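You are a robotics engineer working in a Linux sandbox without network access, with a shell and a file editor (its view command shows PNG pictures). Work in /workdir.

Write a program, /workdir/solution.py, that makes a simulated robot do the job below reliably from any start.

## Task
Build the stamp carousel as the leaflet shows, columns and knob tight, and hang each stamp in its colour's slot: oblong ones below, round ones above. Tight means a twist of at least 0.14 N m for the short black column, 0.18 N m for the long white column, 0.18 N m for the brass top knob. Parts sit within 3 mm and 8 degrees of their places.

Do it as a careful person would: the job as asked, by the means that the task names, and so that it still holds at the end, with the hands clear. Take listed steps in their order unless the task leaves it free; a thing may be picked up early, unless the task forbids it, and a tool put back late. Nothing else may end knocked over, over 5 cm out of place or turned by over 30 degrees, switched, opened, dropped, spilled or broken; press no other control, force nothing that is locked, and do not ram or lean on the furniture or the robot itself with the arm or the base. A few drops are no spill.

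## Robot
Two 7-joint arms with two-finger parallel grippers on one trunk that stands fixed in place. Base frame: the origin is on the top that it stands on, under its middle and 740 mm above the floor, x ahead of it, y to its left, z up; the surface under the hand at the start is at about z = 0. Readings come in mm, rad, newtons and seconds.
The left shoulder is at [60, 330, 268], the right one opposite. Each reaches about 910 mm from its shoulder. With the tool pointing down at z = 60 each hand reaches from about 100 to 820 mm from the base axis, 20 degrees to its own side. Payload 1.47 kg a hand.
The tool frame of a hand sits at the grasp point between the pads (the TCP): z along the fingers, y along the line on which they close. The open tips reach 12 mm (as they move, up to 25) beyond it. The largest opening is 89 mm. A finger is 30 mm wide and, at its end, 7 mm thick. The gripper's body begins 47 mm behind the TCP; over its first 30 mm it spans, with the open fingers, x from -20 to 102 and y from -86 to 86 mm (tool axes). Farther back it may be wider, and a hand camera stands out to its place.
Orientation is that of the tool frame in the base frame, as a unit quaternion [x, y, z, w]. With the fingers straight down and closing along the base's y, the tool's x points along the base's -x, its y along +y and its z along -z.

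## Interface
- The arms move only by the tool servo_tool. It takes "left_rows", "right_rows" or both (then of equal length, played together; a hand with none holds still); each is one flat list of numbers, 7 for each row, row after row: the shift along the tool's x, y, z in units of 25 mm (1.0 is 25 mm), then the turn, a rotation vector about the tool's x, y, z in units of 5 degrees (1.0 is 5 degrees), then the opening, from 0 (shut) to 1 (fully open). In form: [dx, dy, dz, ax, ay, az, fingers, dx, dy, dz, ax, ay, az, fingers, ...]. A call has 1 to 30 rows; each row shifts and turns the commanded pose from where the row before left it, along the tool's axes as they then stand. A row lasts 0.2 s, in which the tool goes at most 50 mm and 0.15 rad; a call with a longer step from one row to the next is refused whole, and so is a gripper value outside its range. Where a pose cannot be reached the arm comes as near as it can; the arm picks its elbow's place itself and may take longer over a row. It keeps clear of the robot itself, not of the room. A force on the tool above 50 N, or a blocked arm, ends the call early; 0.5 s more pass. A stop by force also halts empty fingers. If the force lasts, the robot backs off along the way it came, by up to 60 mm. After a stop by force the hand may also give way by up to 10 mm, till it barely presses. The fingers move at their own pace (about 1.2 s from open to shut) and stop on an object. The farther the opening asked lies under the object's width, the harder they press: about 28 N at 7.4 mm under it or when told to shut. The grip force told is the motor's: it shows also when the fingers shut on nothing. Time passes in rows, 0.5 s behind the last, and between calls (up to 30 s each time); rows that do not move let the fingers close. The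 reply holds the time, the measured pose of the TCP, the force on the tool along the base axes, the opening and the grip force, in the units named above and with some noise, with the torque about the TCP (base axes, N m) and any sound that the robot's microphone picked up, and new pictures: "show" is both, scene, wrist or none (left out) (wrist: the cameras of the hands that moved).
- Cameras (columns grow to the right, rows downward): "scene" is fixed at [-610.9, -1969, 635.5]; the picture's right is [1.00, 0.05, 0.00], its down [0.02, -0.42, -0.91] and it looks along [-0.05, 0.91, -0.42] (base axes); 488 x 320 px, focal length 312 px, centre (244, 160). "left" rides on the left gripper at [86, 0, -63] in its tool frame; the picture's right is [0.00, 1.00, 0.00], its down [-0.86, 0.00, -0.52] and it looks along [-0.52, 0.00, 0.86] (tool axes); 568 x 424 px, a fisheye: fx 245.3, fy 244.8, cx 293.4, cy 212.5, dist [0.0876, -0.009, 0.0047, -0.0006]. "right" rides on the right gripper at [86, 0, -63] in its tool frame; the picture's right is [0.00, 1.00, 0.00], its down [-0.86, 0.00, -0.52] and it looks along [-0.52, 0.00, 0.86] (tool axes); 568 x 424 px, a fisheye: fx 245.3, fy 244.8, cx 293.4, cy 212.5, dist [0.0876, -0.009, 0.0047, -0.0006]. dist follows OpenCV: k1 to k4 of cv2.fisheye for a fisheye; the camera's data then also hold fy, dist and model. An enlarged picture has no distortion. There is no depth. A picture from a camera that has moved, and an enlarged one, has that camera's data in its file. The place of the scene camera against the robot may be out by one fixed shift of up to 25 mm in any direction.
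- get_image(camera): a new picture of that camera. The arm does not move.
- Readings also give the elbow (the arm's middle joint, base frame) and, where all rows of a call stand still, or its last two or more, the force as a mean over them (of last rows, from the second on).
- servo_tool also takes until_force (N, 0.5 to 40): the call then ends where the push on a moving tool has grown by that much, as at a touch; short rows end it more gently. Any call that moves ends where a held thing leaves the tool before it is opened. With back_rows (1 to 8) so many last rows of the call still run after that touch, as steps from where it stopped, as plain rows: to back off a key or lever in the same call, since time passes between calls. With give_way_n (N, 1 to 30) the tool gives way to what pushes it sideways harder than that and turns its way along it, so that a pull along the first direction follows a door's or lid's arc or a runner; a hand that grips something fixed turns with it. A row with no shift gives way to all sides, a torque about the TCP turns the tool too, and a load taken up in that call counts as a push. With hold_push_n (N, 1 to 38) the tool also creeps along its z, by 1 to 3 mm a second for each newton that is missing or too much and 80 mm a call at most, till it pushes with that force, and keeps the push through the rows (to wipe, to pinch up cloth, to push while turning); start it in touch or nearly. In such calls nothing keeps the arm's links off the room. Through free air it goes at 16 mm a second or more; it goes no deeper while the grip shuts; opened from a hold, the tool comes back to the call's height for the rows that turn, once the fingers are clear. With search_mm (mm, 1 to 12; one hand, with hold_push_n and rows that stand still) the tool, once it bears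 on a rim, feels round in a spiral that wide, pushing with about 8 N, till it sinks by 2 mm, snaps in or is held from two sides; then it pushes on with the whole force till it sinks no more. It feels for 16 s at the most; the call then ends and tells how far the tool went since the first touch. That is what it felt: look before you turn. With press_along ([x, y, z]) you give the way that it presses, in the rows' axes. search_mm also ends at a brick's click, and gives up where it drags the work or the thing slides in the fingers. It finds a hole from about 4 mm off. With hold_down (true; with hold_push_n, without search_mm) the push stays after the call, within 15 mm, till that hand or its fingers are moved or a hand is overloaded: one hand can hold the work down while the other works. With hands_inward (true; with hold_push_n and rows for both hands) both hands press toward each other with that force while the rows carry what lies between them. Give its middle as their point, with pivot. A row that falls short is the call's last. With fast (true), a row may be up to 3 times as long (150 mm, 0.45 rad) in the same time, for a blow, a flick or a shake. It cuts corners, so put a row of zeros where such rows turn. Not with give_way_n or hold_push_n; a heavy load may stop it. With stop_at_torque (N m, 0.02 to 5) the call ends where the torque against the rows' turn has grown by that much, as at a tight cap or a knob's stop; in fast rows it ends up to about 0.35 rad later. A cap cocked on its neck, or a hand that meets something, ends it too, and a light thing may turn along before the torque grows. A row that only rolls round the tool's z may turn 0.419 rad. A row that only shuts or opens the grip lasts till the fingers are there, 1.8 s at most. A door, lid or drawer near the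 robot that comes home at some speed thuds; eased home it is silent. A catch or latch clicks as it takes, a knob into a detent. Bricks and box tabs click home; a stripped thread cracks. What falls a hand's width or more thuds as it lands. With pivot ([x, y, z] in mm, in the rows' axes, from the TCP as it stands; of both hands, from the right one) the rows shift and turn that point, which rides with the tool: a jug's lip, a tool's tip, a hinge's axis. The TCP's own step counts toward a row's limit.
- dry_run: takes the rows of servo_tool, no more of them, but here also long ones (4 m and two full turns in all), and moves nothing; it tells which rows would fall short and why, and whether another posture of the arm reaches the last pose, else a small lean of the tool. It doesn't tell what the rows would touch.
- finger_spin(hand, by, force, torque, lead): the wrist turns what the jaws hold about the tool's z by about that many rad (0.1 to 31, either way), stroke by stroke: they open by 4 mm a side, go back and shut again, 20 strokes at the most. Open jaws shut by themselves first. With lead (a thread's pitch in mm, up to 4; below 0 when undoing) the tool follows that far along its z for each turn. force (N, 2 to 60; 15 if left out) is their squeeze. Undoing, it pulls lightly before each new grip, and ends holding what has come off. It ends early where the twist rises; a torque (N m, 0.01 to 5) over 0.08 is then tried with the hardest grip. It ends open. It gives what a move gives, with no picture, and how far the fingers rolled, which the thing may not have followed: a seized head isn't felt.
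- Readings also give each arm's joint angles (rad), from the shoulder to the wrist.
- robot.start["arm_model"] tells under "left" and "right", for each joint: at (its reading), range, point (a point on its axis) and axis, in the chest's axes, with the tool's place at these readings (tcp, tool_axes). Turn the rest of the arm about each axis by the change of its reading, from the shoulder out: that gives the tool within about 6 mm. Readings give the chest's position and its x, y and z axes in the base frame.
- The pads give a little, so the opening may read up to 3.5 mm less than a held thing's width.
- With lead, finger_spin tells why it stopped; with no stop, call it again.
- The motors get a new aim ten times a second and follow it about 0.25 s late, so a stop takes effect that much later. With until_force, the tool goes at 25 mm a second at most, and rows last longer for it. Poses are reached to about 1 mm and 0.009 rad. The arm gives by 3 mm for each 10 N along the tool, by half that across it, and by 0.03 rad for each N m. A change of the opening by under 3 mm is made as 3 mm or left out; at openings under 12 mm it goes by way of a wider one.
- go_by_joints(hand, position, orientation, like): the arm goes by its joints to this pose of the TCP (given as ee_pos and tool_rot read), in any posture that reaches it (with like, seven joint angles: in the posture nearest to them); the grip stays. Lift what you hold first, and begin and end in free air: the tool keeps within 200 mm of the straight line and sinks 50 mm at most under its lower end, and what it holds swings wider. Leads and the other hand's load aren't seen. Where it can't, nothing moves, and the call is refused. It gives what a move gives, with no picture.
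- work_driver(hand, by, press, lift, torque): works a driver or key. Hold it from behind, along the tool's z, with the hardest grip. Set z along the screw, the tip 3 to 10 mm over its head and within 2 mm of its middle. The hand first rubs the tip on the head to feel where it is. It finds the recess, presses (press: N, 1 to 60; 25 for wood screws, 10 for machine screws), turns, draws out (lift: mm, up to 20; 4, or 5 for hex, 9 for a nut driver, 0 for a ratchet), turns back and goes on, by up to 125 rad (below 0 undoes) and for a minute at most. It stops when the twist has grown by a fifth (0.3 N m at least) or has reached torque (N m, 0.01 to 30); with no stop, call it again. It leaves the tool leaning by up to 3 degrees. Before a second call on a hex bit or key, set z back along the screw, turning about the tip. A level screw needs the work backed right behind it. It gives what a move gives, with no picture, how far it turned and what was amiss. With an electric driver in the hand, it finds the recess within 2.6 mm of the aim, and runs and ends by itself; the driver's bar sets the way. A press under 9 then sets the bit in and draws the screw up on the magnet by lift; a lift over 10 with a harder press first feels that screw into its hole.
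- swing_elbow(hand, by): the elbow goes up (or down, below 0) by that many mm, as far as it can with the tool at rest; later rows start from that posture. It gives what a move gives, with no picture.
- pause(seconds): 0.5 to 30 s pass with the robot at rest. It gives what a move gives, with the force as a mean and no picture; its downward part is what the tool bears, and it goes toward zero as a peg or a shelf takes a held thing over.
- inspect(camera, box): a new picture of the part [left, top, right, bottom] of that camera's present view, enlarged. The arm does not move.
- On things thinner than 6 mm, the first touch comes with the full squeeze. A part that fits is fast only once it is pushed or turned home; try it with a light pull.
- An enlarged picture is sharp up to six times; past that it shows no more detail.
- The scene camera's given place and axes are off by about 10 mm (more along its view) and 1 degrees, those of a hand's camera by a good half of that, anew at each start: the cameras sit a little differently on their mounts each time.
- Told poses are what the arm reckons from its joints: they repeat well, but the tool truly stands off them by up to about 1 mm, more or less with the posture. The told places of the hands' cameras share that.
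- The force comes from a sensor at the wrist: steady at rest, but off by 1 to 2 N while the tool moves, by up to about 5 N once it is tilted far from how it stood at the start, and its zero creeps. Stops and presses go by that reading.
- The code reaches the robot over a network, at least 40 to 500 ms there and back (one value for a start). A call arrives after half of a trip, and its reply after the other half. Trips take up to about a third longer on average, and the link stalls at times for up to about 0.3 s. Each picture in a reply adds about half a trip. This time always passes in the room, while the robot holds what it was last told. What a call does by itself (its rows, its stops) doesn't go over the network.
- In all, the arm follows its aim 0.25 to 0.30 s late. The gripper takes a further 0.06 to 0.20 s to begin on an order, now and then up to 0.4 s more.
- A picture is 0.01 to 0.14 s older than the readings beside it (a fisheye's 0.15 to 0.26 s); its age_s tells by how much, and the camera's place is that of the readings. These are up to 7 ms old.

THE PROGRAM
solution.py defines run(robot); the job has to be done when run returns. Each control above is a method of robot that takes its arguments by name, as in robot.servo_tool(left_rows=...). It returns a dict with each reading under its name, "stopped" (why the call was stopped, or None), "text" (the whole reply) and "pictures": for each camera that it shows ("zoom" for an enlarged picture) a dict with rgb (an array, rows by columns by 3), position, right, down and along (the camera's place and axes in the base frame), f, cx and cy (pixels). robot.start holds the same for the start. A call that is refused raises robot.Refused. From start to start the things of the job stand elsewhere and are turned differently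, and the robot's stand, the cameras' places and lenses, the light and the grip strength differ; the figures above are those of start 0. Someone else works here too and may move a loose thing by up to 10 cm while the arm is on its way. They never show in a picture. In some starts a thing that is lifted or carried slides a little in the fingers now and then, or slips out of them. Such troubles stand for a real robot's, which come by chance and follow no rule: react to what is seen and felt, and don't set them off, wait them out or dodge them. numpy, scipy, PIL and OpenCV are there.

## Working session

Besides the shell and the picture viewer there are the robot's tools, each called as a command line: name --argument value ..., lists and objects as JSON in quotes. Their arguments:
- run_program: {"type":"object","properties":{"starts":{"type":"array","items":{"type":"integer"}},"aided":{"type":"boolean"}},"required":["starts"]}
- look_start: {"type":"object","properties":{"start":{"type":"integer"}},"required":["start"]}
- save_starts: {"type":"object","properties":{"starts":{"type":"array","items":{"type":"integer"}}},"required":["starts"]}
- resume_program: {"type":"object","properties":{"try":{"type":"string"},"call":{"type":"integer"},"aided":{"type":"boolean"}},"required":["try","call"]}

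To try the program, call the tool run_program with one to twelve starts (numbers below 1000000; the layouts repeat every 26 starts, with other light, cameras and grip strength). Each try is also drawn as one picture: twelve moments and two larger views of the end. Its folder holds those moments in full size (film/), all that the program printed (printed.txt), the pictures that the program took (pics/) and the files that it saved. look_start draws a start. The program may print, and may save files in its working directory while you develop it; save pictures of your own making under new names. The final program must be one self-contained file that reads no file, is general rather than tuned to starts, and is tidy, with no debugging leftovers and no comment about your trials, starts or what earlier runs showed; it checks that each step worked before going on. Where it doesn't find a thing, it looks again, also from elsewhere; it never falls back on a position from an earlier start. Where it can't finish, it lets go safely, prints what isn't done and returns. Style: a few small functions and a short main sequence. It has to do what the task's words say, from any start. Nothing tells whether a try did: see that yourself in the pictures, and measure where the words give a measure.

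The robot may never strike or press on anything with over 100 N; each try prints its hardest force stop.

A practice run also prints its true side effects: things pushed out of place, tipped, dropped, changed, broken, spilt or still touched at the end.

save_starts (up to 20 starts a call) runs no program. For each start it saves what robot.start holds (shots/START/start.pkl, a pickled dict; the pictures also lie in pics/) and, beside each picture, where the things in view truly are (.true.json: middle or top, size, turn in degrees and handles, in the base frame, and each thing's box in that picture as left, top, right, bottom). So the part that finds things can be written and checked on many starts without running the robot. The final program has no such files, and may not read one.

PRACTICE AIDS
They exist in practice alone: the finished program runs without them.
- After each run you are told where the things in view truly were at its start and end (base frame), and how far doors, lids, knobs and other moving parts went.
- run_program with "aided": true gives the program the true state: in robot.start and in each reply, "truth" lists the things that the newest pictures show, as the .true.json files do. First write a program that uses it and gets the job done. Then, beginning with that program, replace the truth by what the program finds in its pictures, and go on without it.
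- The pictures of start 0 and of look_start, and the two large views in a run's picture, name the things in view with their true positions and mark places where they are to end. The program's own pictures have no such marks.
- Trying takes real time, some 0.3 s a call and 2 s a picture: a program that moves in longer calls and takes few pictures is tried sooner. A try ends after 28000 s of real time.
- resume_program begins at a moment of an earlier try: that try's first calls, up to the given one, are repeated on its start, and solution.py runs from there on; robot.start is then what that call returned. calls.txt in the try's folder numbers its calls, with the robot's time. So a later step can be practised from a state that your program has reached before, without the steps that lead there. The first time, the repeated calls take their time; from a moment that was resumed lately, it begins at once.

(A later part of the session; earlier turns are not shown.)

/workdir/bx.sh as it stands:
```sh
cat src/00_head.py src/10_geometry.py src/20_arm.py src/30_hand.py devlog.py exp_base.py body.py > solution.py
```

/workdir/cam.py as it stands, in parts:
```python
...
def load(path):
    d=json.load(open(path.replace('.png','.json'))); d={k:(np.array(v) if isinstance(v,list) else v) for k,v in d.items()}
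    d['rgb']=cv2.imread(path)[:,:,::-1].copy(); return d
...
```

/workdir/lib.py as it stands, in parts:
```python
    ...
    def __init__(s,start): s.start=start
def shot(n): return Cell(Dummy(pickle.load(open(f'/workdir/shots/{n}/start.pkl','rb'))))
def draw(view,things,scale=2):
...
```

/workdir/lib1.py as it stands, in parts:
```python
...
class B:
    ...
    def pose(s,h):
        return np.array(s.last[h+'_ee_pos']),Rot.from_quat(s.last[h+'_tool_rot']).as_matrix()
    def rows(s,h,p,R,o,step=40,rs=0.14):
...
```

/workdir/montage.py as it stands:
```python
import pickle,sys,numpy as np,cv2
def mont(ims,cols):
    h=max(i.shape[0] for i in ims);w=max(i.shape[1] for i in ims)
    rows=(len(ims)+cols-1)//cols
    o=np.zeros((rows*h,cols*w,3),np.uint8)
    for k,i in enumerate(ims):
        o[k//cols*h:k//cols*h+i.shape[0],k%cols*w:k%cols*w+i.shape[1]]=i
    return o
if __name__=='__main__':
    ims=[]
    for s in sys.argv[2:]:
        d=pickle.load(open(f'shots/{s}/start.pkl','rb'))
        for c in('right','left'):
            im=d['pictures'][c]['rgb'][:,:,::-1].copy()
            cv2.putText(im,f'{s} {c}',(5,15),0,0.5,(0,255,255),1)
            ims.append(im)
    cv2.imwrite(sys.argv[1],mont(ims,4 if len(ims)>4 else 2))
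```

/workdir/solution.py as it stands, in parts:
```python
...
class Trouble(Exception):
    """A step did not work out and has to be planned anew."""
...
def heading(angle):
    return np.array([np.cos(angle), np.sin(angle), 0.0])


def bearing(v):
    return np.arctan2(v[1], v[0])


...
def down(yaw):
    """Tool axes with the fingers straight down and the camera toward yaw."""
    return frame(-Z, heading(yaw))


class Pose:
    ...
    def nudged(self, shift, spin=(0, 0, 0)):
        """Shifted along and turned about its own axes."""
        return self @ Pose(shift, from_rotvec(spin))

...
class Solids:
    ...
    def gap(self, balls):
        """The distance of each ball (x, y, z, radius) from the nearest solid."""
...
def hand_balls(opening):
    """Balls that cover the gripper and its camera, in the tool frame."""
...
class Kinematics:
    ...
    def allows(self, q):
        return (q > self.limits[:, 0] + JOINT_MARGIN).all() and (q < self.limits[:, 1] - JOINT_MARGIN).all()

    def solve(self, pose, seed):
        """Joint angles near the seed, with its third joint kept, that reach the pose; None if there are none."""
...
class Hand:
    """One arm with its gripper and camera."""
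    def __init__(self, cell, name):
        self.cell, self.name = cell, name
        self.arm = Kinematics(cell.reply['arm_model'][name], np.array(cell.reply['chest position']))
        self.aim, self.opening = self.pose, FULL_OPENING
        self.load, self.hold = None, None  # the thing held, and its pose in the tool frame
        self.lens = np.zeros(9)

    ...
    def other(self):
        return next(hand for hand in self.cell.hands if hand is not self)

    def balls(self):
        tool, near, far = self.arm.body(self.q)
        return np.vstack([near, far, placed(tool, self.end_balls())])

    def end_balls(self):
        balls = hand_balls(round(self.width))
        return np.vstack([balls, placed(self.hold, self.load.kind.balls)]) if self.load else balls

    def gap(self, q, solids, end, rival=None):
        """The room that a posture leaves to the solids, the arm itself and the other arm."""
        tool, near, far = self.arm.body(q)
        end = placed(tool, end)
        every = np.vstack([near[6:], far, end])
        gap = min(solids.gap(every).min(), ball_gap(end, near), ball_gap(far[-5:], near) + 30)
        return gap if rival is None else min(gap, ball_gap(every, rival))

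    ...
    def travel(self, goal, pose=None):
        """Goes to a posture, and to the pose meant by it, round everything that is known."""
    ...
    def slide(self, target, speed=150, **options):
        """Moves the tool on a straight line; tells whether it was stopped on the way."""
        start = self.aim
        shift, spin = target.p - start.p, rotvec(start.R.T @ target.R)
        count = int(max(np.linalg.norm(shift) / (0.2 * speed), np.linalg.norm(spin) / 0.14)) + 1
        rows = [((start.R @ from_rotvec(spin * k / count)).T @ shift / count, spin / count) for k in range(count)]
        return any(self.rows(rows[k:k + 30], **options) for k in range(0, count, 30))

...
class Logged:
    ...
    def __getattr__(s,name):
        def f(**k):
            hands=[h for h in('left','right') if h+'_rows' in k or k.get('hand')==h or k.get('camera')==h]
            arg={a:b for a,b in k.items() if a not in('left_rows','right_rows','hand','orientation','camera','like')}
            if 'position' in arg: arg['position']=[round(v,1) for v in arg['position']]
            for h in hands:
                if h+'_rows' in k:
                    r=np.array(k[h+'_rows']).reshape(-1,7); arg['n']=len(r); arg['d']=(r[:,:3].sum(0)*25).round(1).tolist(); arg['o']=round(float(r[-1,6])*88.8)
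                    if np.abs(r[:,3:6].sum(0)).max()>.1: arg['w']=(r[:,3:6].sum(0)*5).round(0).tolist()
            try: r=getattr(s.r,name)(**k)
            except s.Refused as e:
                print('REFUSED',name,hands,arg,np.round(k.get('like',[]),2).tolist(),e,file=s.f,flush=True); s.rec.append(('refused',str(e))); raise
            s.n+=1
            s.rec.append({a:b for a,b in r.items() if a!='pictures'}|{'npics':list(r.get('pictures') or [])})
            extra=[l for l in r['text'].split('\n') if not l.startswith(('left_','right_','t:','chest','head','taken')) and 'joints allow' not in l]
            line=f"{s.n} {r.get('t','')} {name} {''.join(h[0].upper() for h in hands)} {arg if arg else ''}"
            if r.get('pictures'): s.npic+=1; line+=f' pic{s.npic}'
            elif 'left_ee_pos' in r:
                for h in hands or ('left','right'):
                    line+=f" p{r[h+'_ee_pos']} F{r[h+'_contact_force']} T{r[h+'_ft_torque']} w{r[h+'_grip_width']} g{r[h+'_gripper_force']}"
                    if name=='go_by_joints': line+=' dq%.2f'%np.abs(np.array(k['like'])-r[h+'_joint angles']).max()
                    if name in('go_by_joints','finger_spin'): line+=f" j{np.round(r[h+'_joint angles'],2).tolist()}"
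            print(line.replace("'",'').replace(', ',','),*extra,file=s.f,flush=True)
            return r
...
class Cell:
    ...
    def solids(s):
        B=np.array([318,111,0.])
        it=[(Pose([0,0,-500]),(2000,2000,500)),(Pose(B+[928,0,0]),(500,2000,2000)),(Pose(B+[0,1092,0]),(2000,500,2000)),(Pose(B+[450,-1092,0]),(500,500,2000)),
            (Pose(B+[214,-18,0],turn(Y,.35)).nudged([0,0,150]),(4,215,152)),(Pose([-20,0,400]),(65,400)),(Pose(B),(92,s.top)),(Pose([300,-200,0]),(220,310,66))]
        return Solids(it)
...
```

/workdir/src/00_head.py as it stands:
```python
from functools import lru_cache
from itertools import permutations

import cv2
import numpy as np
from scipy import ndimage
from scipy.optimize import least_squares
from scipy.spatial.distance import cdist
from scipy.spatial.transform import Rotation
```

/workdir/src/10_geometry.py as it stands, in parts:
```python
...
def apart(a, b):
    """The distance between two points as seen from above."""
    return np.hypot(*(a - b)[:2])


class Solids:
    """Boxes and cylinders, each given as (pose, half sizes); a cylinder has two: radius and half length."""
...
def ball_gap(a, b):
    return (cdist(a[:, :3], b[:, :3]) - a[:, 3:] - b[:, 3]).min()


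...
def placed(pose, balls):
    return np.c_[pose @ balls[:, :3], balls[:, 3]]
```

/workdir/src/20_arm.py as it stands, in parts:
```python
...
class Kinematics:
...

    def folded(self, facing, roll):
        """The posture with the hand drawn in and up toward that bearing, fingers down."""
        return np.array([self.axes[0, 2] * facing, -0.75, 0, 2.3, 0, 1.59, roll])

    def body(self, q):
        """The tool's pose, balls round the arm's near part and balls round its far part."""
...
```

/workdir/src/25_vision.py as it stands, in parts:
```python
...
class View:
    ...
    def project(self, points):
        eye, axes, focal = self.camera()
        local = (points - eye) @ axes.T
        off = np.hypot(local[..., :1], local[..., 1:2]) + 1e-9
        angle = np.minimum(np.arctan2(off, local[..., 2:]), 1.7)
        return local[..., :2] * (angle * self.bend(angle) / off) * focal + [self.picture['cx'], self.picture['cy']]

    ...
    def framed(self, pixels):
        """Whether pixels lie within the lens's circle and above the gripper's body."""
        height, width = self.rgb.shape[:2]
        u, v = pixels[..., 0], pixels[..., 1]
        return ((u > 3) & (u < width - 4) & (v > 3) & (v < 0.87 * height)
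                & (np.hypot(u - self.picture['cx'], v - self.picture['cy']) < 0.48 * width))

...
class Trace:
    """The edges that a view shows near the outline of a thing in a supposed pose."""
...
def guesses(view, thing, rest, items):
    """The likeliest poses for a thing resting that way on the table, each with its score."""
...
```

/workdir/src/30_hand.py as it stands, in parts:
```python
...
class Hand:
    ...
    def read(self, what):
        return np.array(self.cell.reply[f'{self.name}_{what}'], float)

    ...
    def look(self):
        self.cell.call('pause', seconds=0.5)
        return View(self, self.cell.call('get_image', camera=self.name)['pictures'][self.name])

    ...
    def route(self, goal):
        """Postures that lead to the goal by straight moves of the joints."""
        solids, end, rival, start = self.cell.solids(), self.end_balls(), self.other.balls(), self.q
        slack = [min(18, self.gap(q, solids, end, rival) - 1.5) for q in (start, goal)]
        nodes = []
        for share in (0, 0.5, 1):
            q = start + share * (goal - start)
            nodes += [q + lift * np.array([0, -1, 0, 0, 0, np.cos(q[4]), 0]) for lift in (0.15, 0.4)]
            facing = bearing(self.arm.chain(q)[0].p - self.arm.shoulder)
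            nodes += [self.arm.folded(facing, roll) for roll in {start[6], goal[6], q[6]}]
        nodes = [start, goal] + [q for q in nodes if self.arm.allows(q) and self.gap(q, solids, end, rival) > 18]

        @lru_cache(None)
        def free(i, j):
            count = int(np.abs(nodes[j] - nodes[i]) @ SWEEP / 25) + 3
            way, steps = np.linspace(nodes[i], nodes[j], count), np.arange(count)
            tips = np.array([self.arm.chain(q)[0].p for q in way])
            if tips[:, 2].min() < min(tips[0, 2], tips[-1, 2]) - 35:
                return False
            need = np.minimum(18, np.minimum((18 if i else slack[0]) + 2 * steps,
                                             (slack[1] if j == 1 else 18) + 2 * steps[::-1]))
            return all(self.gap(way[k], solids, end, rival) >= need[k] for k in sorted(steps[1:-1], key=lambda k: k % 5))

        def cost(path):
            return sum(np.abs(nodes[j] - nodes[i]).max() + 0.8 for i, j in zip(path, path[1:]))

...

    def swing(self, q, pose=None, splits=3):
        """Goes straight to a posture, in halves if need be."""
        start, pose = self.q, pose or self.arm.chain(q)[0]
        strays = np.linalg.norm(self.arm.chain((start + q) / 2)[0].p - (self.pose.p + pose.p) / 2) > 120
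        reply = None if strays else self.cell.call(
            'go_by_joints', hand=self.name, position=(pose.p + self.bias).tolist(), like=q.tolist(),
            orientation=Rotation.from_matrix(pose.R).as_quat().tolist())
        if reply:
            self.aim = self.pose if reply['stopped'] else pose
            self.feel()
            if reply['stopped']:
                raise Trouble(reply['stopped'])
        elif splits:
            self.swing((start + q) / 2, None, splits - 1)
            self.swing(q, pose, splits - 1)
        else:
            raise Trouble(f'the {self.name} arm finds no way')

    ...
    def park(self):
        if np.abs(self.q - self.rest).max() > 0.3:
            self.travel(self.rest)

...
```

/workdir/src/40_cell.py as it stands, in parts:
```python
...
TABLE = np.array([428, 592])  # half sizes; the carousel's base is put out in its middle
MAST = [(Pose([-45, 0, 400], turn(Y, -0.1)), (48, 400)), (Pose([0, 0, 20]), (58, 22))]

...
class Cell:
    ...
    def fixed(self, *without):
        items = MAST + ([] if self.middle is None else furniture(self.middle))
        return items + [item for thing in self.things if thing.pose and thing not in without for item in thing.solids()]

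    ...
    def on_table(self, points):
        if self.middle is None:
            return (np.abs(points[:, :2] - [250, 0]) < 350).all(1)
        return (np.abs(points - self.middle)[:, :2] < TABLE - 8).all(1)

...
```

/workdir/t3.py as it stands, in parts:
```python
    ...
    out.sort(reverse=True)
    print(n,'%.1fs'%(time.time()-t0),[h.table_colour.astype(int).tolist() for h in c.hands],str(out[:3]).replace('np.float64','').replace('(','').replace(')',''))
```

View /workdir/v/a.png

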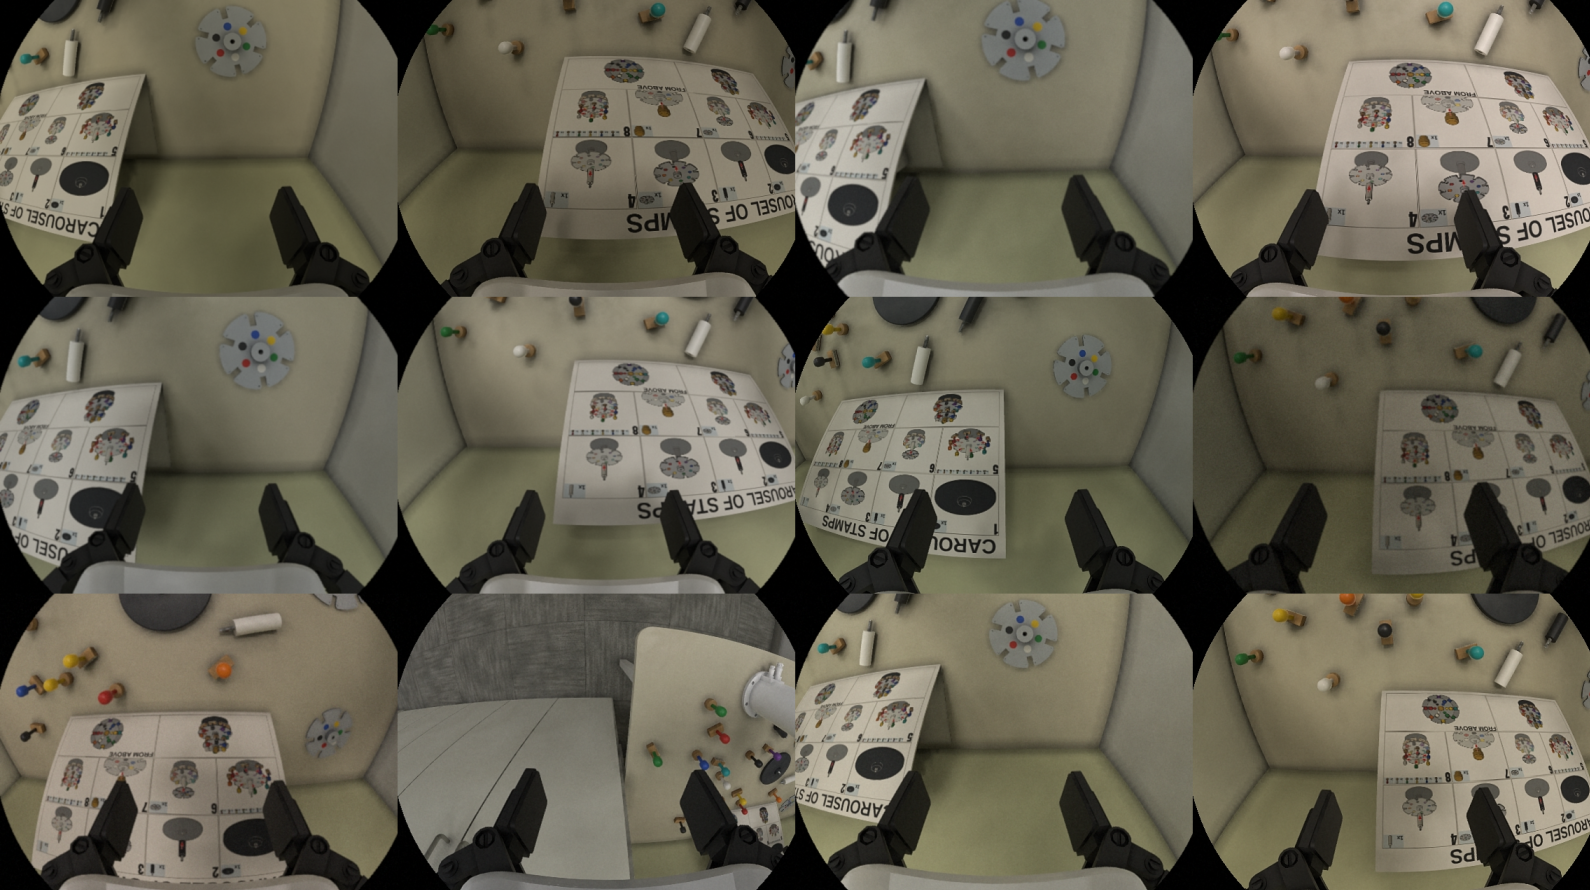

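```bash
cd /workdir && cat > src/50_find.py <<'EOF'
# ---------------------------------------------------------------- finding things

ROUGHLY = np.array([20, 20, 12, 0, 0, 0])
LENS_SPREAD = np.array([6, 6, 8, 0.012, 0.012, 0.012, 0.01])


def base_in(cell, view):
    """The base's pose in a view of an uncorrected camera, with the quality of that find."""
    best, items = (0, None), cell.items(cell.base)
    for _, guess in guesses(view, cell.base, Pose(), items):
        pose, quality = fit([view], cell.base, guess, items, ROUGHLY, reaches=(14, 7, 3))
        around = view.project(pose @ np.array([90 * heading(a) for a in np.arange(24) * np.pi / 12]))
        quality *= (view.has(around, 'table') & view.framed(around)).mean()
        best = max(best, (quality, pose), key=lambda find: find[0])
    return best


def find_base(cell):
    """Draws both hands in and up, which is safe in an unknown room, and looks round for the base."""
    for hand in cell.hands:
        foot = hand.arm.shoulder * [1, 1, 0]
        hand.slide(Pose(foot + 290 * heading(bearing(hand.pose.p - foot)) + 360 * Z, hand.pose.R))
    for roll in (0, 1.0, 1.0, 1.0, 1.0):
        for hand in cell.hands:
            if roll:
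                hand.slide(hand.aim.nudged([0, 0, 0], [0, 0, roll * hand.side]))
            quality, pose = base_in(cell, hand.look())
            if quality > 0.4:
                cell.middle = pose.p * [1, 1, 0]
                cell.base.pose = Pose(cell.middle)
                return
    raise Trouble('the base is nowhere to be seen')


def choose_rest(cell, hand):
    """The folded posture that is turned as far from the other arm as the room allows."""
    postures = [hand.arm.folded(hand.side * angle, 0) for angle in np.arange(1.0, -0.5, -0.1)]
    room = [min(40, hand.gap(q, cell.solids(), hand_balls(60), hand.other.balls())) for q in postures]
    hand.rest = postures[np.argmax(room)]


def tour(cell, hand, stops):
    """Takes a picture at each stop, from the first of its poses that can be reached."""
    views = []
    for poses in stops:
        for pose in poses:
            q = hand.reach([pose], cell.solids(), hand.end_balls(), 25)
            if q is not None:
                hand.travel(q, pose)
                views.append(hand.look())
                break
    return views


def overview(hand, height=300, shift=0.0):
    """Stops from which a hand sees its side of the table, looking this way and that along an arc."""
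    foot, arc = hand.arm.shoulder * [1, 1, 0], [(1.3, -1), (0.35, -1), (-0.45, -1), (-0.95, 1), (-0.25, 1), (0.7, 1)]
    return [[Pose(foot + radius * heading(hand.side * (angle + shift)) + height * Z,
                  down(hand.side * (angle + shift + way * np.pi / 2))) for radius in (360, 300, 240)]
            for angle, way in arc]


def round_about(hand, point, heights):
    """Stops from which a hand sees a point from all sides."""
    away = bearing(point - hand.arm.shoulder)
    return [[Pose(point * [1, 1, 0] + shift * heading(away) + (height + abs(shift) / 3) * Z,
                  down(away + hand.side * (k + 0.5 - len(heights) / 2) * 2 * np.pi / len(heights)))
             for shift in (0, 50, -50, 110, -110, -200)] for k, height in enumerate(heights)]


def calibrate(cell, hand, views):
    """Corrects a hand's camera by where it sees the base from many sides; returns the base's place by this arm."""
    items, state = cell.items(cell.base), np.zeros(9)
    finds = [(view, *base_in(cell, view)) for view in views]
    finds = [(view, pose) for view, quality, pose in finds if quality > 0.3 and apart(pose.p, cell.base.pose.p) < 45]
    if len(finds) < 3:
        raise Trouble(f'the {hand.name} camera does not see the base')

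    def misses(x):
        hand.lens = x[:7] * LENS_SPREAD
        pose = cell.base.pose + [*x[7:], 0]
        return np.concatenate([trace.merit * trace.misses(pose) for trace in traces] + [0.5 * x[:7]])

    for reach in (3, 2, 1.5):
        traces = [Trace(view, cell.base, pose, items, reach) for view, pose in finds]
        state = least_squares(misses, state, loss='cauchy', f_scale=0.2 * reach, diff_step=1e-4).x
        misses(state)
        finds = [(view, cell.base.pose + [*state[7:], 0]) for view, _ in finds]
    return finds[0][1]


EOF
cat > devlog.py <<'EOF'


# ======== development only
import time as _time, pickle as _pickle, sys as _sys, json as _json, traceback as _tb
np.set_printoptions(precision=1, suppress=True, linewidth=200)
class Logged:
    def __init__(s, robot, n0=0):
        s.r=robot; s.start=robot.start; s.Refused=robot.Refused; s.n=n0; s.f=open('log.txt','w'); s.t0=_time.time(); s.npic=0
        s.rec=[('start',{},{a:b for a,b in robot.start.items() if a!='pictures'})]
    def note(s,*a):
        print('#',*a,file=s.f,flush=True)
    def __getattr__(s,name):
        def f(**k):
            hands=[h for h in('left','right') if h+'_rows' in k or k.get('hand')==h or k.get('camera')==h]
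            arg={a:b for a,b in k.items() if a not in('left_rows','right_rows','hand','orientation','camera','like')}
            if 'position' in arg: arg['position']=[round(v,1) for v in arg['position']]
            for h in hands:
                if h+'_rows' in k:
                    r=np.array(k[h+'_rows']).reshape(-1,7); arg['n']=len(r); arg['d']=(r[:,:3].sum(0)*25).round(1).tolist(); arg['o']=round(float(r[-1,6])*88.8)
                    if np.abs(r[:,3:6].sum(0)).max()>.1: arg['w']=(r[:,3:6].sum(0)*5).round(0).tolist()
            try: r=getattr(s.r,name)(**k)
            except s.Refused as e:
                print('REFUSED',name,hands,arg,np.round(k.get('like',[]),2).tolist(),e,file=s.f,flush=True); s.rec.append((name,k,str(e))); raise
            s.n+=1
            s.rec.append((name,k,{a:b for a,b in r.items() if a!='pictures'}|{'pictures':{c:{a:b for a,b in p.items() if a!='rgb'} for c,p in (r.get('pictures') or {}).items()}}))
            extra=[l.replace('the commanded pose now lies on the row\'s line, as far along as the tool got','').replace('the force on the tool changed by as much as was asked','TOUCH') for l in r['text'].split('\n') if not l.startswith(('left_','right_','t:','chest','head','taken')) and 'joints allow' not in l]
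            line=f"{s.n} {r.get('t','')} {name} {''.join(h[0].upper() for h in hands)} {arg if arg else ''}"
            if r.get('pictures'): s.npic+=1; line+=f' pic{s.npic}'
            elif 'left_ee_pos' in r and name!='pause':
                for h in hands or ('left','right'):
                    line+=f" p{r[h+'_ee_pos']} F{r[h+'_contact_force']} T{r[h+'_ft_torque']} w{r[h+'_grip_width']}"
                    if name=='go_by_joints': line+=' dq%.2f'%np.abs(np.array(k['like'])-r[h+'_joint angles']).max()
                    if name in('go_by_joints','finger_spin'): line+=f" j{np.round(r[h+'_joint angles'],2).tolist()}"
            if name!='pause': print(line.replace("'",'').replace(', ',','),*extra,file=s.f,flush=True)
            return r
        return f
    def close(s):
        _pickle.dump(s.rec,open('rec.pkl','wb')); s.note('real time %.0f'%(_time.time()-s.t0))
EOF
cat > body.py <<'EOF'
def run(robot):
    robot=Logged(robot)
    try:
        cell=Cell(robot)
        find_base(cell); robot.note('base',cell.middle)
        for hand in cell.hands: choose_rest(cell,hand)
        for hand in cell.hands:
            hand.other.park()
            views=tour(cell,hand,overview(hand)+round_about(hand,cell.middle,(115,190,115,190)))
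            p=calibrate(cell,hand,views); robot.note(hand.name,len(views),p.p,hand.lens[:3],np.degrees(hand.lens[3:6]).round(2).tolist(),round(hand.lens[6]*100,2))
        print('t',cell.reply['t'])
    finally: robot.close()
EOF
echo 'cat src/*.py devlog.py body.py > solution.py' > bx.sh; sh bx.sh
cat > mock.py <<'EOF'
from lib import *
class Mock:
    """kinematics only"""
    class Refused(Exception): pass
    def __init__(s,n):
        s.start=pickle.load(open(f'/workdir/shots/{n}/start.pkl','rb')); s.r=dict(s.start); s.moves=0
        s.arm={h:Kinematics(s.start['arm_model'][h],np.array(s.start['chest position'])) for h in('left','right')}
    def pose(s,h): return Pose(s.r[h+'_ee_pos'],Rotation.from_quat(s.r[h+'_tool_rot']).as_matrix())
    def put(s,h,pose,q):
        s.r=dict(s.r); s.r.update({h+'_ee_pos':pose.p,h+'_tool_rot':Rotation.from_matrix(pose.R).as_quat(),h+'_joint angles':q,'stopped':None,'text':''})
    def go_by_joints(s,hand,position,orientation,like):
        s.r['t']+=1.3+np.abs(np.array(like)-s.r[hand+'_joint angles']).max()*.9; s.moves+=1
        s.put(hand,Pose(position,Rotation.from_quat(orientation).as_matrix()),np.array(like)); return s.r
    def pause(s,seconds): s.r['t']+=seconds; return s.r
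    def servo_tool(s,**k):
        for h in('left','right'):
            if h+'_rows' in k:
                p=s.pose(h); q=np.array(s.r[h+'_joint angles'])
                for row in np.reshape(k[h+'_rows'],(-1,7)):
                    p=p.nudged(row[:3]*25,np.radians(row[3:6]*5)); q2=s.arm[h].solve(p,q); s.r['t']+=.2
                    if q2 is None: print('mock: row out of reach',h,p.p,q.round(2))
                    else: q=q2
                s.put(h,p,q); s.r[h+'_grip_width']=row[6]*88.8; s.r['t']+=.7
        return s.r
EOF
cat > t4.py <<'EOF'
from mock import *
BASES={0:(320,168),1:(317,112),2:(320,111),3:(317,110),4:(322,115),5:(188,160),6:(320,15),7:(320,18),8:(317,10),9:(322,110),10:(318,108),11:(275,160),12:(322,12),13:(320,-92),14:(320,10),15:(323,9),16:(322,8),17:(322,108),18:(318,164),19:(322,70),20:(320,113),21:(272,160),22:(278,56),23:(322,113),24:(320,-95),25:(320,116)}
Hand.look=lambda s:None
for n in (0,1,5,6,13,24,39,21,117):
    m=Mock(n); c=Cell(m); t0=time.time()
    for hand in c.hands:
        foot = hand.arm.shoulder * [1, 1, 0]
        hand.slide(Pose(foot + 290 * heading(bearing(hand.pose.p - foot)) + 360 * Z, hand.pose.R))
    c.middle=np.array([*BASES[n%26],0.]); c.base.pose=Pose(c.middle)
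    for h in c.hands: choose_rest(c,h)
    o=[]
    for h in c.hands:
        h.other.park(); o+=[len(tour(c,h,overview(h))),len(tour(c,h,round_about(h,c.middle,(115,190,115,190))))]
    print(n,[h.rest[0].round(1) for h in c.hands],o,m.moves,round(m.r['t']),'%.1fs'%(time.time()-t0))
EOF
python3 t4.py
```

```text
Traceback (most recent call last):
  File "/workdir/t4.py", line 13, in <module>
    h.other.park(); o+=[len(tour(c,h,overview(h))),len(tour(c,h,round_about(h,c.middle,(115,190,115,190))))]
                            ~~~~^^^^^^^^^^^^^^^^^
  File "<string>", line 857, in tour
  File "<string>", line 703, in travel
  File "<string>", line 681, in route
lib.Trouble: there is no free way for the right arm
```

```bash
cd /workdir && wc -l src/*.py && cat >> lib.py <<'EOF'
def explain(h,q):
    tool,near,far=h.arm.body(q); end=placed(tool,h.end_balls()); every=np.vstack([near[6:],far,end]); g=h.cell.solids().gap(every)
    it=h.cell.fixed(); k=int(np.argmin([Solids([i]).gap(every).min() for i in it]))
    return dict(q=q.round(2).tolist(),p=tool.p.round().tolist(),solid=round(g.min()),which=(k,int(g.argmin())),self1=round(ball_gap(end,near)),self2=round(ball_gap(far[-5:],near)+30),rival=round(ball_gap(every,h.other.balls())))
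_route=Hand.route
def route_dbg(s,goal):
    try: return _route(s,goal)
    except Trouble:
        print('ROUTE FAIL',s.name,explain(s,s.q),explain(s,goal),sep='\n  '); raise
Hand.route=route_dbg
EOF
python3 t4.py 2>&1 | head
```

```text
   11 src/00_head.py
  131 src/10_geometry.py
  114 src/15_things.py
   88 src/20_arm.py
  225 src/25_vision.py
  179 src/30_hand.py
   60 src/40_cell.py
   91 src/50_find.py
  899 total
ROUTE FAIL
  right
  {'q': [0.2, -0.75, 0.0, 2.3, 0.0, 1.59, 0.0], 'p': [311.0, -279.0, 356.0], 'solid': 46, 'which': (5, 13), 'self1': 197, 'self2': 287, 'rival': 371}
  {'q': [-2.13, -1.02, 0.5, 2.48, 0.42, 1.62, -2.1], 'p': [124.0, -561.0, 300.0], 'solid': 39, 'which': (5, 59), 'self1': 92, 'self2': 222, 'rival': 236}
Traceback (most recent call last):
  File "/workdir/t4.py", line 13, in <module>
    h.other.park(); o+=[len(tour(c,h,overview(h))),len(tour(c,h,round_about(h,c.middle,(115,190,115,190))))]
                            ~~~~^^^^^^^^^^^^^^^^^
  File "<string>", line 857, in tour
  File "<string>", line 703, in travel
```

```bash
cd /workdir && python3 - <<'EOF'
s=open('src/30_hand.py').read()
s=s.replace("nodes += [self.arm.folded(facing, roll) for roll in {start[6], goal[6], q[6]}]","nodes += [self.arm.folded(facing, roll, lean) for roll in {start[6], goal[6], q[6]} for lean in (0.75, 1.2)]")
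old=s[s.index("        def cost(path):"):s.index("    def swing(")]
new='''        costs = cdist(nodes, nodes, 'chebyshev') + 0.8
        while True:
            path, before = [1], dijkstra(costs, indices=0, return_predecessors=True)[1]
            if before[1] < 0:
                raise Trouble(f'there is no free way for the {self.name} arm')
            while path[0]:
                path.insert(0, before[path[0]])
            blocked = next((leg for leg in zip(path, path[1:]) if not free(*leg)), None)
            if blocked is None:
                return [nodes[k] for k in path[1:]]
            costs[blocked] = np.inf

'''
s=s.replace(old,new); open('src/30_hand.py','w').write(s)
s=open('src/20_arm.py').read()
s=s.replace("def folded(self, facing, roll):","def folded(self, facing, roll=0, lean=0.75):").replace("facing, -0.75, 0, 2.3, 0, 1.59, roll])","facing, -lean, 0, 2.3, 0, 0.84 + lean, roll])")
open('src/20_arm.py','w').write(s)
s=open('src/00_head.py').read()
s=s.replace("from itertools import permutations\n","").replace("from scipy import ndimage\n","").replace("from scipy.spatial.distance","from scipy.sparse.csgraph import dijkstra\nfrom scipy.spatial.distance")
open('src/00_head.py','w').write(s)
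s=open('src/50_find.py').read()
s=s.replace("hand.arm.folded(hand.side * angle, 0)","hand.arm.folded(hand.side * angle)")
s=s.replace("            if q is not None:\n                hand.travel","            if q is not None and cell.on_table(pose.p[None]):\n                hand.travel")
open('src/50_find.py','w').write(s)
EOF
sed -i 's/for n in (0,1,5,6,13,24,39,21,117)/for n in list(range(26))+[39,117]/' t4.py; python3 t4.py 2>&1 | sed 's/np.float64//g' | head -40
```

```text
0 [(-1.0), (0.2)] [6, 4, 3, 4] 19 62 0.5s
1 [(-1.0), (-0.1)] [6, 4, 3, 4] 20 64 0.8s
2 [(-1.0), (-0.1)] [6, 4, 3, 4] 20 64 0.8s
3 [(-1.0), (-0.1)] [6, 4, 3, 4] 20 64 0.8s
mock: row out of reach left [457.7 300.6 278.7] [ 1.3 -0.5 -1.1  2.1 -0.4  1.3 -2.7]
mock: row out of reach left [436.  302.2 294.9] [ 1.3 -0.5 -1.1  2.1 -0.4  1.3 -2.7]
mock: row out of reach left [414.3 303.8 311.2] [ 1.3 -0.5 -1.1  2.1 -0.4  1.3 -2.7]
mock: row out of reach left [392.6 305.4 327.5] [ 1.3 -0.5 -1.1  2.1 -0.4  1.3 -2.7]
mock: row out of reach left [370.9 307.  343.7] [ 1.3 -0.5 -1.1  2.1 -0.4  1.3 -2.7]
mock: row out of reach left [349.2 308.6 360. ] [ 1.3 -0.5 -1.1  2.1 -0.4  1.3 -2.7]
mock: row out of reach right [ 368.2 -190.9  329.1] [ 1.7 -0.8 -0.9  2.1 -0.6  1.6 -2.2]
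mock: row out of reach right [ 346.2 -200.8  344.5] [ 1.7 -0.8 -0.9  2.1 -0.6  1.6 -2.2]
mock: row out of reach right [ 324.3 -210.7  360. ] [ 1.7 -0.8 -0.9  2.1 -0.6  1.6 -2.2]
4 [(-1.0), (-0.1)] [6, 4, 3, 4] 20 64 1.0s
5 [(-1.0), (0.2)] [6, 4, 3, 4] 19 63 0.5s
mock: row out of reach right [ 368.9 -323.2  339.1] [-1.4 -1.   0.8  2.2  0.7  1.8  2.4]
mock: row out of reach right [ 350.  -323.6  360. ] [-1.4 -1.   0.8  2.2  0.7  1.8  2.4]
ROUTE FAIL
  right
  {'q': [-1.39, -1.04, 0.83, 2.2, 0.71, 1.75, 2.41], 'p': [388.0, -323.0, 318.0], 'solid': -5, 'which': (0, 5), 'self1': 156, 'self2': 285, 'rival': 160}
  {'q': [-0.5, -0.75, 0.0, 2.3, 0.0, 1.59, 0.0], 'p': [285.0, -453.0, 356.0], 'solid': 49, 'which': (5, 33), 'self1': 198, 'self2': 287, 'rival': 357}
Traceback (most recent call last):
  File "/workdir/t4.py", line 13, in <module>
    h.other.park(); o+=[len(tour(c,h,overview(h))),len(tour(c,h,round_about(h,c.middle,(115,190,115,190))))]
    ~~~~~~~~~~~~^^
  File "<string>", line 712, in park
  File "<string>", line 705, in travel
  File "/workdir/lib.py", line 29, in route_dbg
    try: return _route(s,goal)
                ~~~~~~^^^^^^^^
  File "<string>", line 677, in route
lib.Trouble: there is no free way for the right arm
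```

```bash
cd /workdir && python3 - <<'EOF'
s=open('src/30_hand.py').read()
s=s.replace("+ 2 * steps,","+ steps / 2,").replace("+ 2 * steps[::-1]","+ steps[::-1] / 2")
open('src/30_hand.py','w').write(s)
s=open('mock.py').read()
s=s.replace("""                    if q2 is None: print(""","""                    for d in (.15,-.15,.3,-.3):
                        if q2 is None: q2=s.arm[h].solve(p,q+[-d,0,d,0,0,0,0])
                    if q2 is None: print(""")
open('mock.py','w').write(s)
EOF
python3 t4.py 2>&1 | sed 's/np.float64//g' | grep -v mock: | head -40; sh bx.sh
```

```text
0 [(-1.0), (0.2)] [6, 4, 3, 4] 19 62 0.5s
1 [(-1.0), (-0.1)] [6, 4, 3, 4] 20 64 0.8s
2 [(-1.0), (-0.1)] [6, 4, 3, 4] 20 64 0.8s
3 [(-1.0), (-0.1)] [6, 4, 3, 4] 20 64 0.8s
4 [(-1.0), (-0.1)] [6, 4, 3, 4] 20 64 1.1s
5 [(-1.0), (0.2)] [6, 4, 3, 4] 19 63 0.5s
6 [(-0.6), (-0.5)] [5, 4, 6, 4] 27 74 1.1s
ROUTE FAIL
  right
  {'q': [-1.35, -1.03, 0.68, 2.16, 0.6, 1.84, 2.37], 'p': [350.0, -338.0, 360.0], 'solid': -7, 'which': (0, 5), 'self1': 151, 'self2': 292, 'rival': 191}
  {'q': [-0.5, -0.75, 0.0, 2.3, 0.0, 1.59, 0.0], 'p': [284.0, -453.0, 356.0], 'solid': 47, 'which': (5, 33), 'self1': 198, 'self2': 287, 'rival': 383}
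Traceback (most recent call last):
  File "/workdir/t4.py", line 13, in <module>
    h.other.park(); o+=[len(tour(c,h,overview(h))),len(tour(c,h,round_about(h,c.middle,(115,190,115,190))))]
    ~~~~~~~~~~~~^^
  File "<string>", line 712, in park
  File "<string>", line 705, in travel
  File "/workdir/lib.py", line 29, in route_dbg
    try: return _route(s,goal)
                ~~~~~~^^^^^^^^
  File "<string>", line 677, in route
lib.Trouble: there is no free way for the right arm
```

```bash
cd /workdir && sed -i 's/turn(Y, -0.1)), (48, 400))/turn(Y, -0.1)), (30, 400))/' src/40_cell.py && python3 t4.py 2>&1 | sed 's/np.float64//g' | grep -v mock: | head -40; sh bx.sh
```

```text
0 [(-1.0), (0.2)] [6, 4, 3, 4] 19 62 0.5s
1 [(-1.0), (-0.1)] [6, 4, 3, 4] 19 61 0.5s
2 [(-1.0), (-0.1)] [6, 4, 3, 4] 19 61 0.5s
3 [(-1.0), (-0.1)] [6, 4, 3, 4] 19 61 0.5s
4 [(-1.0), (-0.1)] [6, 4, 3, 4] 19 61 0.5s
5 [(-1.0), (0.2)] [6, 4, 3, 4] 19 63 0.5s
6 [(-0.6), (-0.5)] [5, 4, 6, 4] 25 69 0.6s
ROUTE FAIL
  right
  {'q': [-1.35, -1.03, 0.68, 2.16, 0.6, 1.84, 2.37], 'p': [350.0, -338.0, 360.0], 'solid': 11, 'which': (0, 5), 'self1': 151, 'self2': 292, 'rival': 191}
  {'q': [-0.5, -0.75, 0.0, 2.3, 0.0, 1.59, 0.0], 'p': [284.0, -453.0, 356.0], 'solid': 47, 'which': (5, 33), 'self1': 198, 'self2': 287, 'rival': 383}
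Traceback (most recent call last):
  File "/workdir/t4.py", line 13, in <module>
    h.other.park(); o+=[len(tour(c,h,overview(h))),len(tour(c,h,round_about(h,c.middle,(115,190,115,190))))]
    ~~~~~~~~~~~~^^
  File "<string>", line 712, in park
  File "<string>", line 705, in travel
  File "/workdir/lib.py", line 29, in route_dbg
    try: return _route(s,goal)
                ~~~~~~^^^^^^^^
  File "<string>", line 677, in route
lib.Trouble: there is no free way for the right arm
```

```bash
cd /workdir && cat > t5.py <<'EOF'
from mock import *
m=Mock(7); c=Cell(m); c.middle=np.array([320,18,0.]); c.base.pose=Pose(c.middle)
h=c.hands[1]
a=np.array([-1.35, -1.03, 0.68, 2.16, 0.6, 1.84, 2.37]); b=np.array([-0.5, -0.75, 0.0, 2.3, 0.0, 1.59, 0.0])
for s in np.linspace(0,1,11): print(explain(h,a+s*(b-a)))
EOF
python3 t5.py
```

```text
{'q': [-1.35, -1.03, 0.68, 2.16, 0.6, 1.84, 2.37], 'p': [351.0, -339.0, 361.0], 'solid': 11, 'which': (0, 5), 'self1': 152, 'self2': 292, 'rival': 188}
{'q': [-1.27, -1.0, 0.61, 2.17, 0.54, 1.82, 2.13], 'p': [338.0, -346.0, 371.0], 'solid': 12, 'which': (0, 5), 'self1': 153, 'self2': 291, 'rival': 212}
{'q': [-1.18, -0.97, 0.54, 2.19, 0.48, 1.79, 1.9], 'p': [326.0, -355.0, 379.0], 'solid': 19, 'which': (0, 5), 'self1': 157, 'self2': 290, 'rival': 237}
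{'q': [-1.1, -0.95, 0.48, 2.2, 0.42, 1.76, 1.66], 'p': [316.0, -365.0, 385.0], 'solid': 31, 'which': (0, 5), 'self1': 146, 'self2': 290, 'rival': 261}
{'q': [-1.01, -0.92, 0.41, 2.22, 0.36, 1.74, 1.42], 'p': [306.0, -376.0, 388.0], 'solid': 40, 'which': (0, 7), 'self1': 143, 'self2': 290, 'rival': 281}
{'q': [-0.92, -0.89, 0.34, 2.23, 0.3, 1.72, 1.18], 'p': [299.0, -389.0, 388.0], 'solid': 48, 'which': (0, 7), 'self1': 143, 'self2': 290, 'rival': 299}
{'q': [-0.84, -0.86, 0.27, 2.24, 0.24, 1.69, 0.95], 'p': [293.0, -402.0, 386.0], 'solid': 61, 'which': (0, 7), 'self1': 147, 'self2': 289, 'rival': 316}
{'q': [-0.76, -0.83, 0.2, 2.26, 0.18, 1.66, 0.71], 'p': [288.0, -415.0, 381.0], 'solid': 52, 'which': (5, 59), 'self1': 157, 'self2': 289, 'rival': 334}
{'q': [-0.67, -0.81, 0.14, 2.27, 0.12, 1.64, 0.47], 'p': [286.0, -428.0, 375.0], 'solid': 48, 'which': (5, 59), 'self1': 173, 'self2': 288, 'rival': 351}
{'q': [-0.58, -0.78, 0.07, 2.29, 0.06, 1.62, 0.24], 'p': [284.0, -440.0, 366.0], 'solid': 48, 'which': (5, 36), 'self1': 187, 'self2': 288, 'rival': 366}
{'q': [-0.5, -0.75, 0.0, 2.3, 0.0, 1.59, 0.0], 'p': [284.0, -453.0, 356.0], 'solid': 47, 'which': (5, 33), 'self1': 198, 'self2': 287, 'rival': 375}
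```

```bash
cd /workdir && python3 - <<'EOF'
s=open('src/30_hand.py').read()
old=s[s.index("            need = np.minimum(18"):s.index("            return all(self.gap(way")]
new='''            rise = (steps - count / 6).clip(0)
            need = np.minimum((18 if i else slack[0]) + rise, (slack[1] if j == 1 else 18) + rise[::-1]).clip(None, 18)
'''
s=s.replace(old,new); open('src/30_hand.py','w').write(s)
EOF
python3 t4.py 2>&1 | sed 's/np.float64//g' | grep -v mock: | tail -22; sh bx.sh
```

```text
6 [(-0.6), (-0.5)] [5, 4, 6, 4] 25 69 0.6s
7 [(-0.6), (-0.5)] [5, 4, 6, 4] 25 69 0.6s
8 [(-0.6), (-0.5)] [5, 4, 6, 4] 25 69 0.6s
9 [(-1.0), (-0.1)] [6, 4, 3, 4] 19 63 0.5s
10 [(-1.0), (-0.1)] [6, 4, 4, 4] 21 64 0.5s
11 [(-1.0), (0.2)] [6, 4, 3, 4] 19 64 0.5s
12 [(-0.6), (-0.5)] [5, 4, 6, 4] 26 70 0.6s
13 [(-0.2), (-1.0)] [4, 4, 6, 4] 21 63 0.5s
14 [(-0.6), (-0.5)] [5, 4, 6, 4] 25 70 0.7s
15 [(-0.6), (-0.5)] [5, 4, 6, 4] 25 69 0.6s
16 [(-0.6), (-0.5)] [4, 4, 6, 4] 23 67 0.6s
17 [(-1.0), (-0.1)] [6, 4, 4, 4] 21 65 0.5s
18 [(-1.0), (0.2)] [6, 4, 3, 4] 19 63 0.5s
19 [(-0.8), (-0.3)] [5, 4, 4, 4] 19 59 0.5s
20 [(-1.0), (-0.1)] [6, 4, 3, 4] 19 60 0.5s
21 [(-1.0), (0.2)] [6, 4, 3, 4] 19 60 0.5s
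22 [(-0.8), (-0.3)] [5, 4, 4, 4] 20 62 0.5s
23 [(-1.0), (-0.1)] [6, 4, 3, 4] 19 60 0.5s
24 [(-0.2), (-1.0)] [4, 4, 6, 4] 21 63 0.5s
25 [(-1.0), (-0.1)] [6, 4, 3, 4] 19 63 0.5s
39 [(-0.2), (-1.0)] [4, 4, 6, 4] 21 63 0.5s
117 [(-0.2), (-1.0)] [4, 4, 6, 4] 21 62 0.5s
```

run_program --starts '[1,5,13]'

```text
start 1: the program crashed; ended at 85 s after 57 calls; force stops 0; side effects: none; picture: runs/019_start1/film.png
truly, at the start (base frame, mm): large slotted disc middle [295.0, 473.0, 8.0], turned -118.0 degrees; red oblong stamp middle [123.0, -36.0, 33.0], turned -24.0 degrees; orange oblong stamp middle [442.0, 75.0, 33.0], turned 100.0 degrees; yellow oblong stamp middle [260.0, -85.0, 33.0], turned -120.0 degrees; green oblong stamp middle [491.0, -315.0, 33.0], turned 133.0 degrees; teal oblong stamp middle [370.0, -65.0, 33.0], turned -118.0 degrees; blue oblong stamp middle [447.0, -44.0, 33.0], turned 38.0 degrees; purple oblong stamp middle [143.0, -253.0, 33.0], turned -85.0 degrees; black oblong stamp middle [280.0, -206.0, 33.0], turned 23.0 degrees; small slotted disc middle [613.0, 575.0, 8.0], turned -93.0 degrees; red round stamp middle [310.0, -11.0, 33.0], turned 13.0 degrees; white round stamp middle [464.0, 11.0, 33.0], turned 73.0 degrees; green round stamp middle [149.0, -193.0, 33.0], turned -128.0 degrees; yellow round stamp middle [341.0, -339.0, 33.0], turned 155.0 degrees; blue round stamp middle [208.0, 232.0, 33.0], turned -107.0 degrees; black round stamp middle [260.0, -360.0, 33.0], turned 3.0 degrees
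truly, at the end (base frame, mm): large slotted disc middle [295.0, 473.0, 8.0], turned -118.0 degrees; red oblong stamp middle [123.0, -36.0, 33.0], turned -24.0 degrees; orange oblong stamp middle [442.0, 75.0, 33.0], turned 100.0 degrees; yellow oblong stamp middle [260.0, -85.0, 33.0], turned -120.0 degrees; green oblong stamp middle [491.0, -315.0, 33.0], turned 133.0 degrees; teal oblong stamp middle [370.0, -65.0, 33.0], turned -118.0 degrees; blue oblong stamp middle [447.0, -44.0, 33.0], turned 38.0 degrees; purple oblong stamp middle [143.0, -253.0, 33.0], turned -85.0 degrees; black oblong stamp middle [280.0, -206.0, 33.0], turned 23.0 degrees; small slotted disc middle [613.0, 575.0, 8.0], turned -93.0 degrees; red round stamp middle [310.0, -11.0, 33.0], turned 13.0 degrees; white round stamp middle [464.0, 11.0, 33.0], turned 73.0 degrees; green round stamp middle [149.0, -193.0, 33.0], turned -128.0 degrees; yellow round stamp middle [341.0, -339.0, 33.0], turned 155.0 degrees; blue round stamp middle [208.0, 232.0, 33.0], turned -107.0 degrees; black round stamp middle [260.0, -360.0, 33.0], turned 3.0 degrees
Traceback (most recent call last):
  File "solution.py", line 949, in run
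    p=calibrate(cell,hand,views); robot.note(hand.name,len(views),p.p,hand.lens[:3],np.degrees(hand.lens[3:6]).round(2).tolist(),round(hand.lens[6]*100,2))
  File "solution.py", line 887, in calibrate
    raise Trouble(f'the {hand.name} camera does not see the base')
<run_path>.Trouble: the right camera does not see the base

start 5: the program crashed; ended at 12 s after 9 calls; force stops 0; side effects: none; picture: runs/019_start5/film.png
truly, at the start (base frame, mm): large slotted disc middle [1.0, 523.0, 8.0], turned 69.0 degrees; red oblong stamp middle [150.0, -271.0, 33.0], turned -6.0 degrees; orange oblong stamp middle [222.0, -110.0, 33.0], turned 150.0 degrees; yellow oblong stamp middle [230.0, -226.0, 33.0], turned -119.0 degrees; green oblong stamp middle [125.0, -178.0, 33.0], turned -130.0 degrees; teal oblong stamp middle [305.0, 91.0, 33.0], turned -69.0 degrees; blue oblong stamp middle [-32.0, -118.0, 33.0], turned -39.0 degrees; purple oblong stamp middle [45.0, 165.0, 33.0], turned -81.0 degrees; black oblong stamp middle [277.0, -56.0, 33.0], turned -176.0 degrees; small slotted disc middle [330.0, 519.0, 8.0], turned -44.0 degrees; red round stamp middle [106.0, 45.0, 33.0], turned -15.0 degrees; white round stamp middle [358.0, -163.0, 33.0], turned -59.0 degrees; green round stamp middle [286.0, -331.0, 33.0], turned 168.0 degrees; yellow round stamp middle [217.0, -8.0, 33.0], turned -126.0 degrees; blue round stamp middle [168.0, -45.0, 33.0], turned -95.0 degrees; black round stamp middle [105.0, -96.0, 33.0], turned 45.0 degrees
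truly, at the end (base frame, mm): large slotted disc middle [1.0, 523.0, 8.0], turned 69.0 degrees; red oblong stamp middle [150.0, -271.0, 33.0], turned -6.0 degrees; orange oblong stamp middle [222.0, -110.0, 33.0], turned 150.0 degrees; yellow oblong stamp middle [230.0, -226.0, 33.0], turned -119.0 degrees; green oblong stamp middle [125.0, -178.0, 33.0], turned -130.0 degrees; teal oblong stamp middle [305.0, 91.0, 33.0], turned -69.0 degrees; blue oblong stamp middle [-32.0, -118.0, 33.0], turned -39.0 degrees; purple oblong stamp middle [45.0, 165.0, 33.0], turned -81.0 degrees; black oblong stamp middle [277.0, -56.0, 33.0], turned -176.0 degrees; small slotted disc middle [330.0, 519.0, 8.0], turned -44.0 degrees; red round stamp middle [106.0, 45.0, 33.0], turned -15.0 degrees; white round stamp middle [358.0, -163.0, 33.0], turned -59.0 degrees; green round stamp middle [286.0, -331.0, 33.0], turned 168.0 degrees; yellow round stamp middle [217.0, -8.0, 33.0], turned -126.0 degrees; blue round stamp middle [168.0, -45.0, 33.0], turned -95.0 degrees; black round stamp middle [105.0, -96.0, 33.0], turned 45.0 degrees
Traceback (most recent call last):
  File "solution.py", line 947, in run
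    hand.other.park()
    ~~~~~~~~~~~~~~~^^
  File "solution.py", line 712, in park
    self.travel(self.rest)
    ~~~~~~~~~~~^^^^^^^^^^^
  File "solution.py", line 705, in travel
    *between, last = self.route(goal)
                     ~~~~~~~~~~^^^^^^
  File "solution.py", line 677, in route
    raise Trouble(f'there is no free way for the {self.name} arm')
<run_path>.Trouble: there is no free way for the right arm

start 13: the program ran to its end; ended at 93 s after 61 calls; force stops 0; side effects: none; picture: runs/019_start13/film.png
truly, at the start (base frame, mm): large slotted disc middle [230.0, 209.0, 8.0], turned 176.0 degrees; red oblong stamp middle [167.0, -450.0, 33.0], turned 122.0 degrees; orange oblong stamp middle [453.0, 2.0, 33.0], turned 131.0 degrees; yellow oblong stamp middle [421.0, -240.0, 33.0], turned 116.0 degrees; green oblong stamp middle [232.0, -610.0, 33.0], turned -147.0 degrees; teal oblong stamp middle [272.0, -398.0, 33.0], turned -103.0 degrees; blue oblong stamp middle [454.0, -386.0, 33.0], turned 35.0 degrees; purple oblong stamp middle [224.0, -205.0, 33.0], turned -109.0 degrees; black oblong stamp middle [557.0, -439.0, 33.0], turned 81.0 degrees; small slotted disc middle [585.0, 270.0, 8.0], turned -15.0 degrees; red round stamp middle [488.0, -187.0, 33.0], turned 170.0 degrees; white round stamp middle [328.0, -366.0, 33.0], turned -43.0 degrees; green round stamp middle [100.0, -487.0, 33.0], turned -136.0 degrees; yellow round stamp middle [454.0, -298.0, 33.0], turned -90.0 degrees; blue round stamp middle [246.0, -480.0, 33.0], turned -159.0 degrees; black round stamp middle [248.0, -279.0, 33.0], turned 112.0 degrees
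truly, at the end (base frame, mm): large slotted disc middle [230.0, 209.0, 8.0], turned 176.0 degrees; red oblong stamp middle [167.0, -450.0, 33.0], turned 122.0 degrees; orange oblong stamp middle [453.0, 2.0, 33.0], turned 131.0 degrees; yellow oblong stamp middle [421.0, -240.0, 33.0], turned 116.0 degrees; green oblong stamp middle [232.0, -610.0, 33.0], turned -147.0 degrees; teal oblong stamp middle [272.0, -398.0, 33.0], turned -103.0 degrees; blue oblong stamp middle [454.0, -386.0, 33.0], turned 35.0 degrees; purple oblong stamp middle [224.0, -205.0, 33.0], turned -109.0 degrees; black oblong stamp middle [557.0, -439.0, 33.0], turned 81.0 degrees; small slotted disc middle [585.0, 270.0, 8.0], turned -15.0 degrees; red round stamp middle [488.0, -187.0, 33.0], turned 170.0 degrees; white round stamp middle [328.0, -366.0, 33.0], turned -43.0 degrees; green round stamp middle [100.0, -487.0, 33.0], turned -136.0 degrees; yellow round stamp middle [454.0, -298.0, 33.0], turned -90.0 degrees; blue round stamp middle [246.0, -480.0, 33.0], turned -159.0 degrees; black round stamp middle [248.0, -279.0, 33.0], turned 112.0 degrees
t 93.0
```

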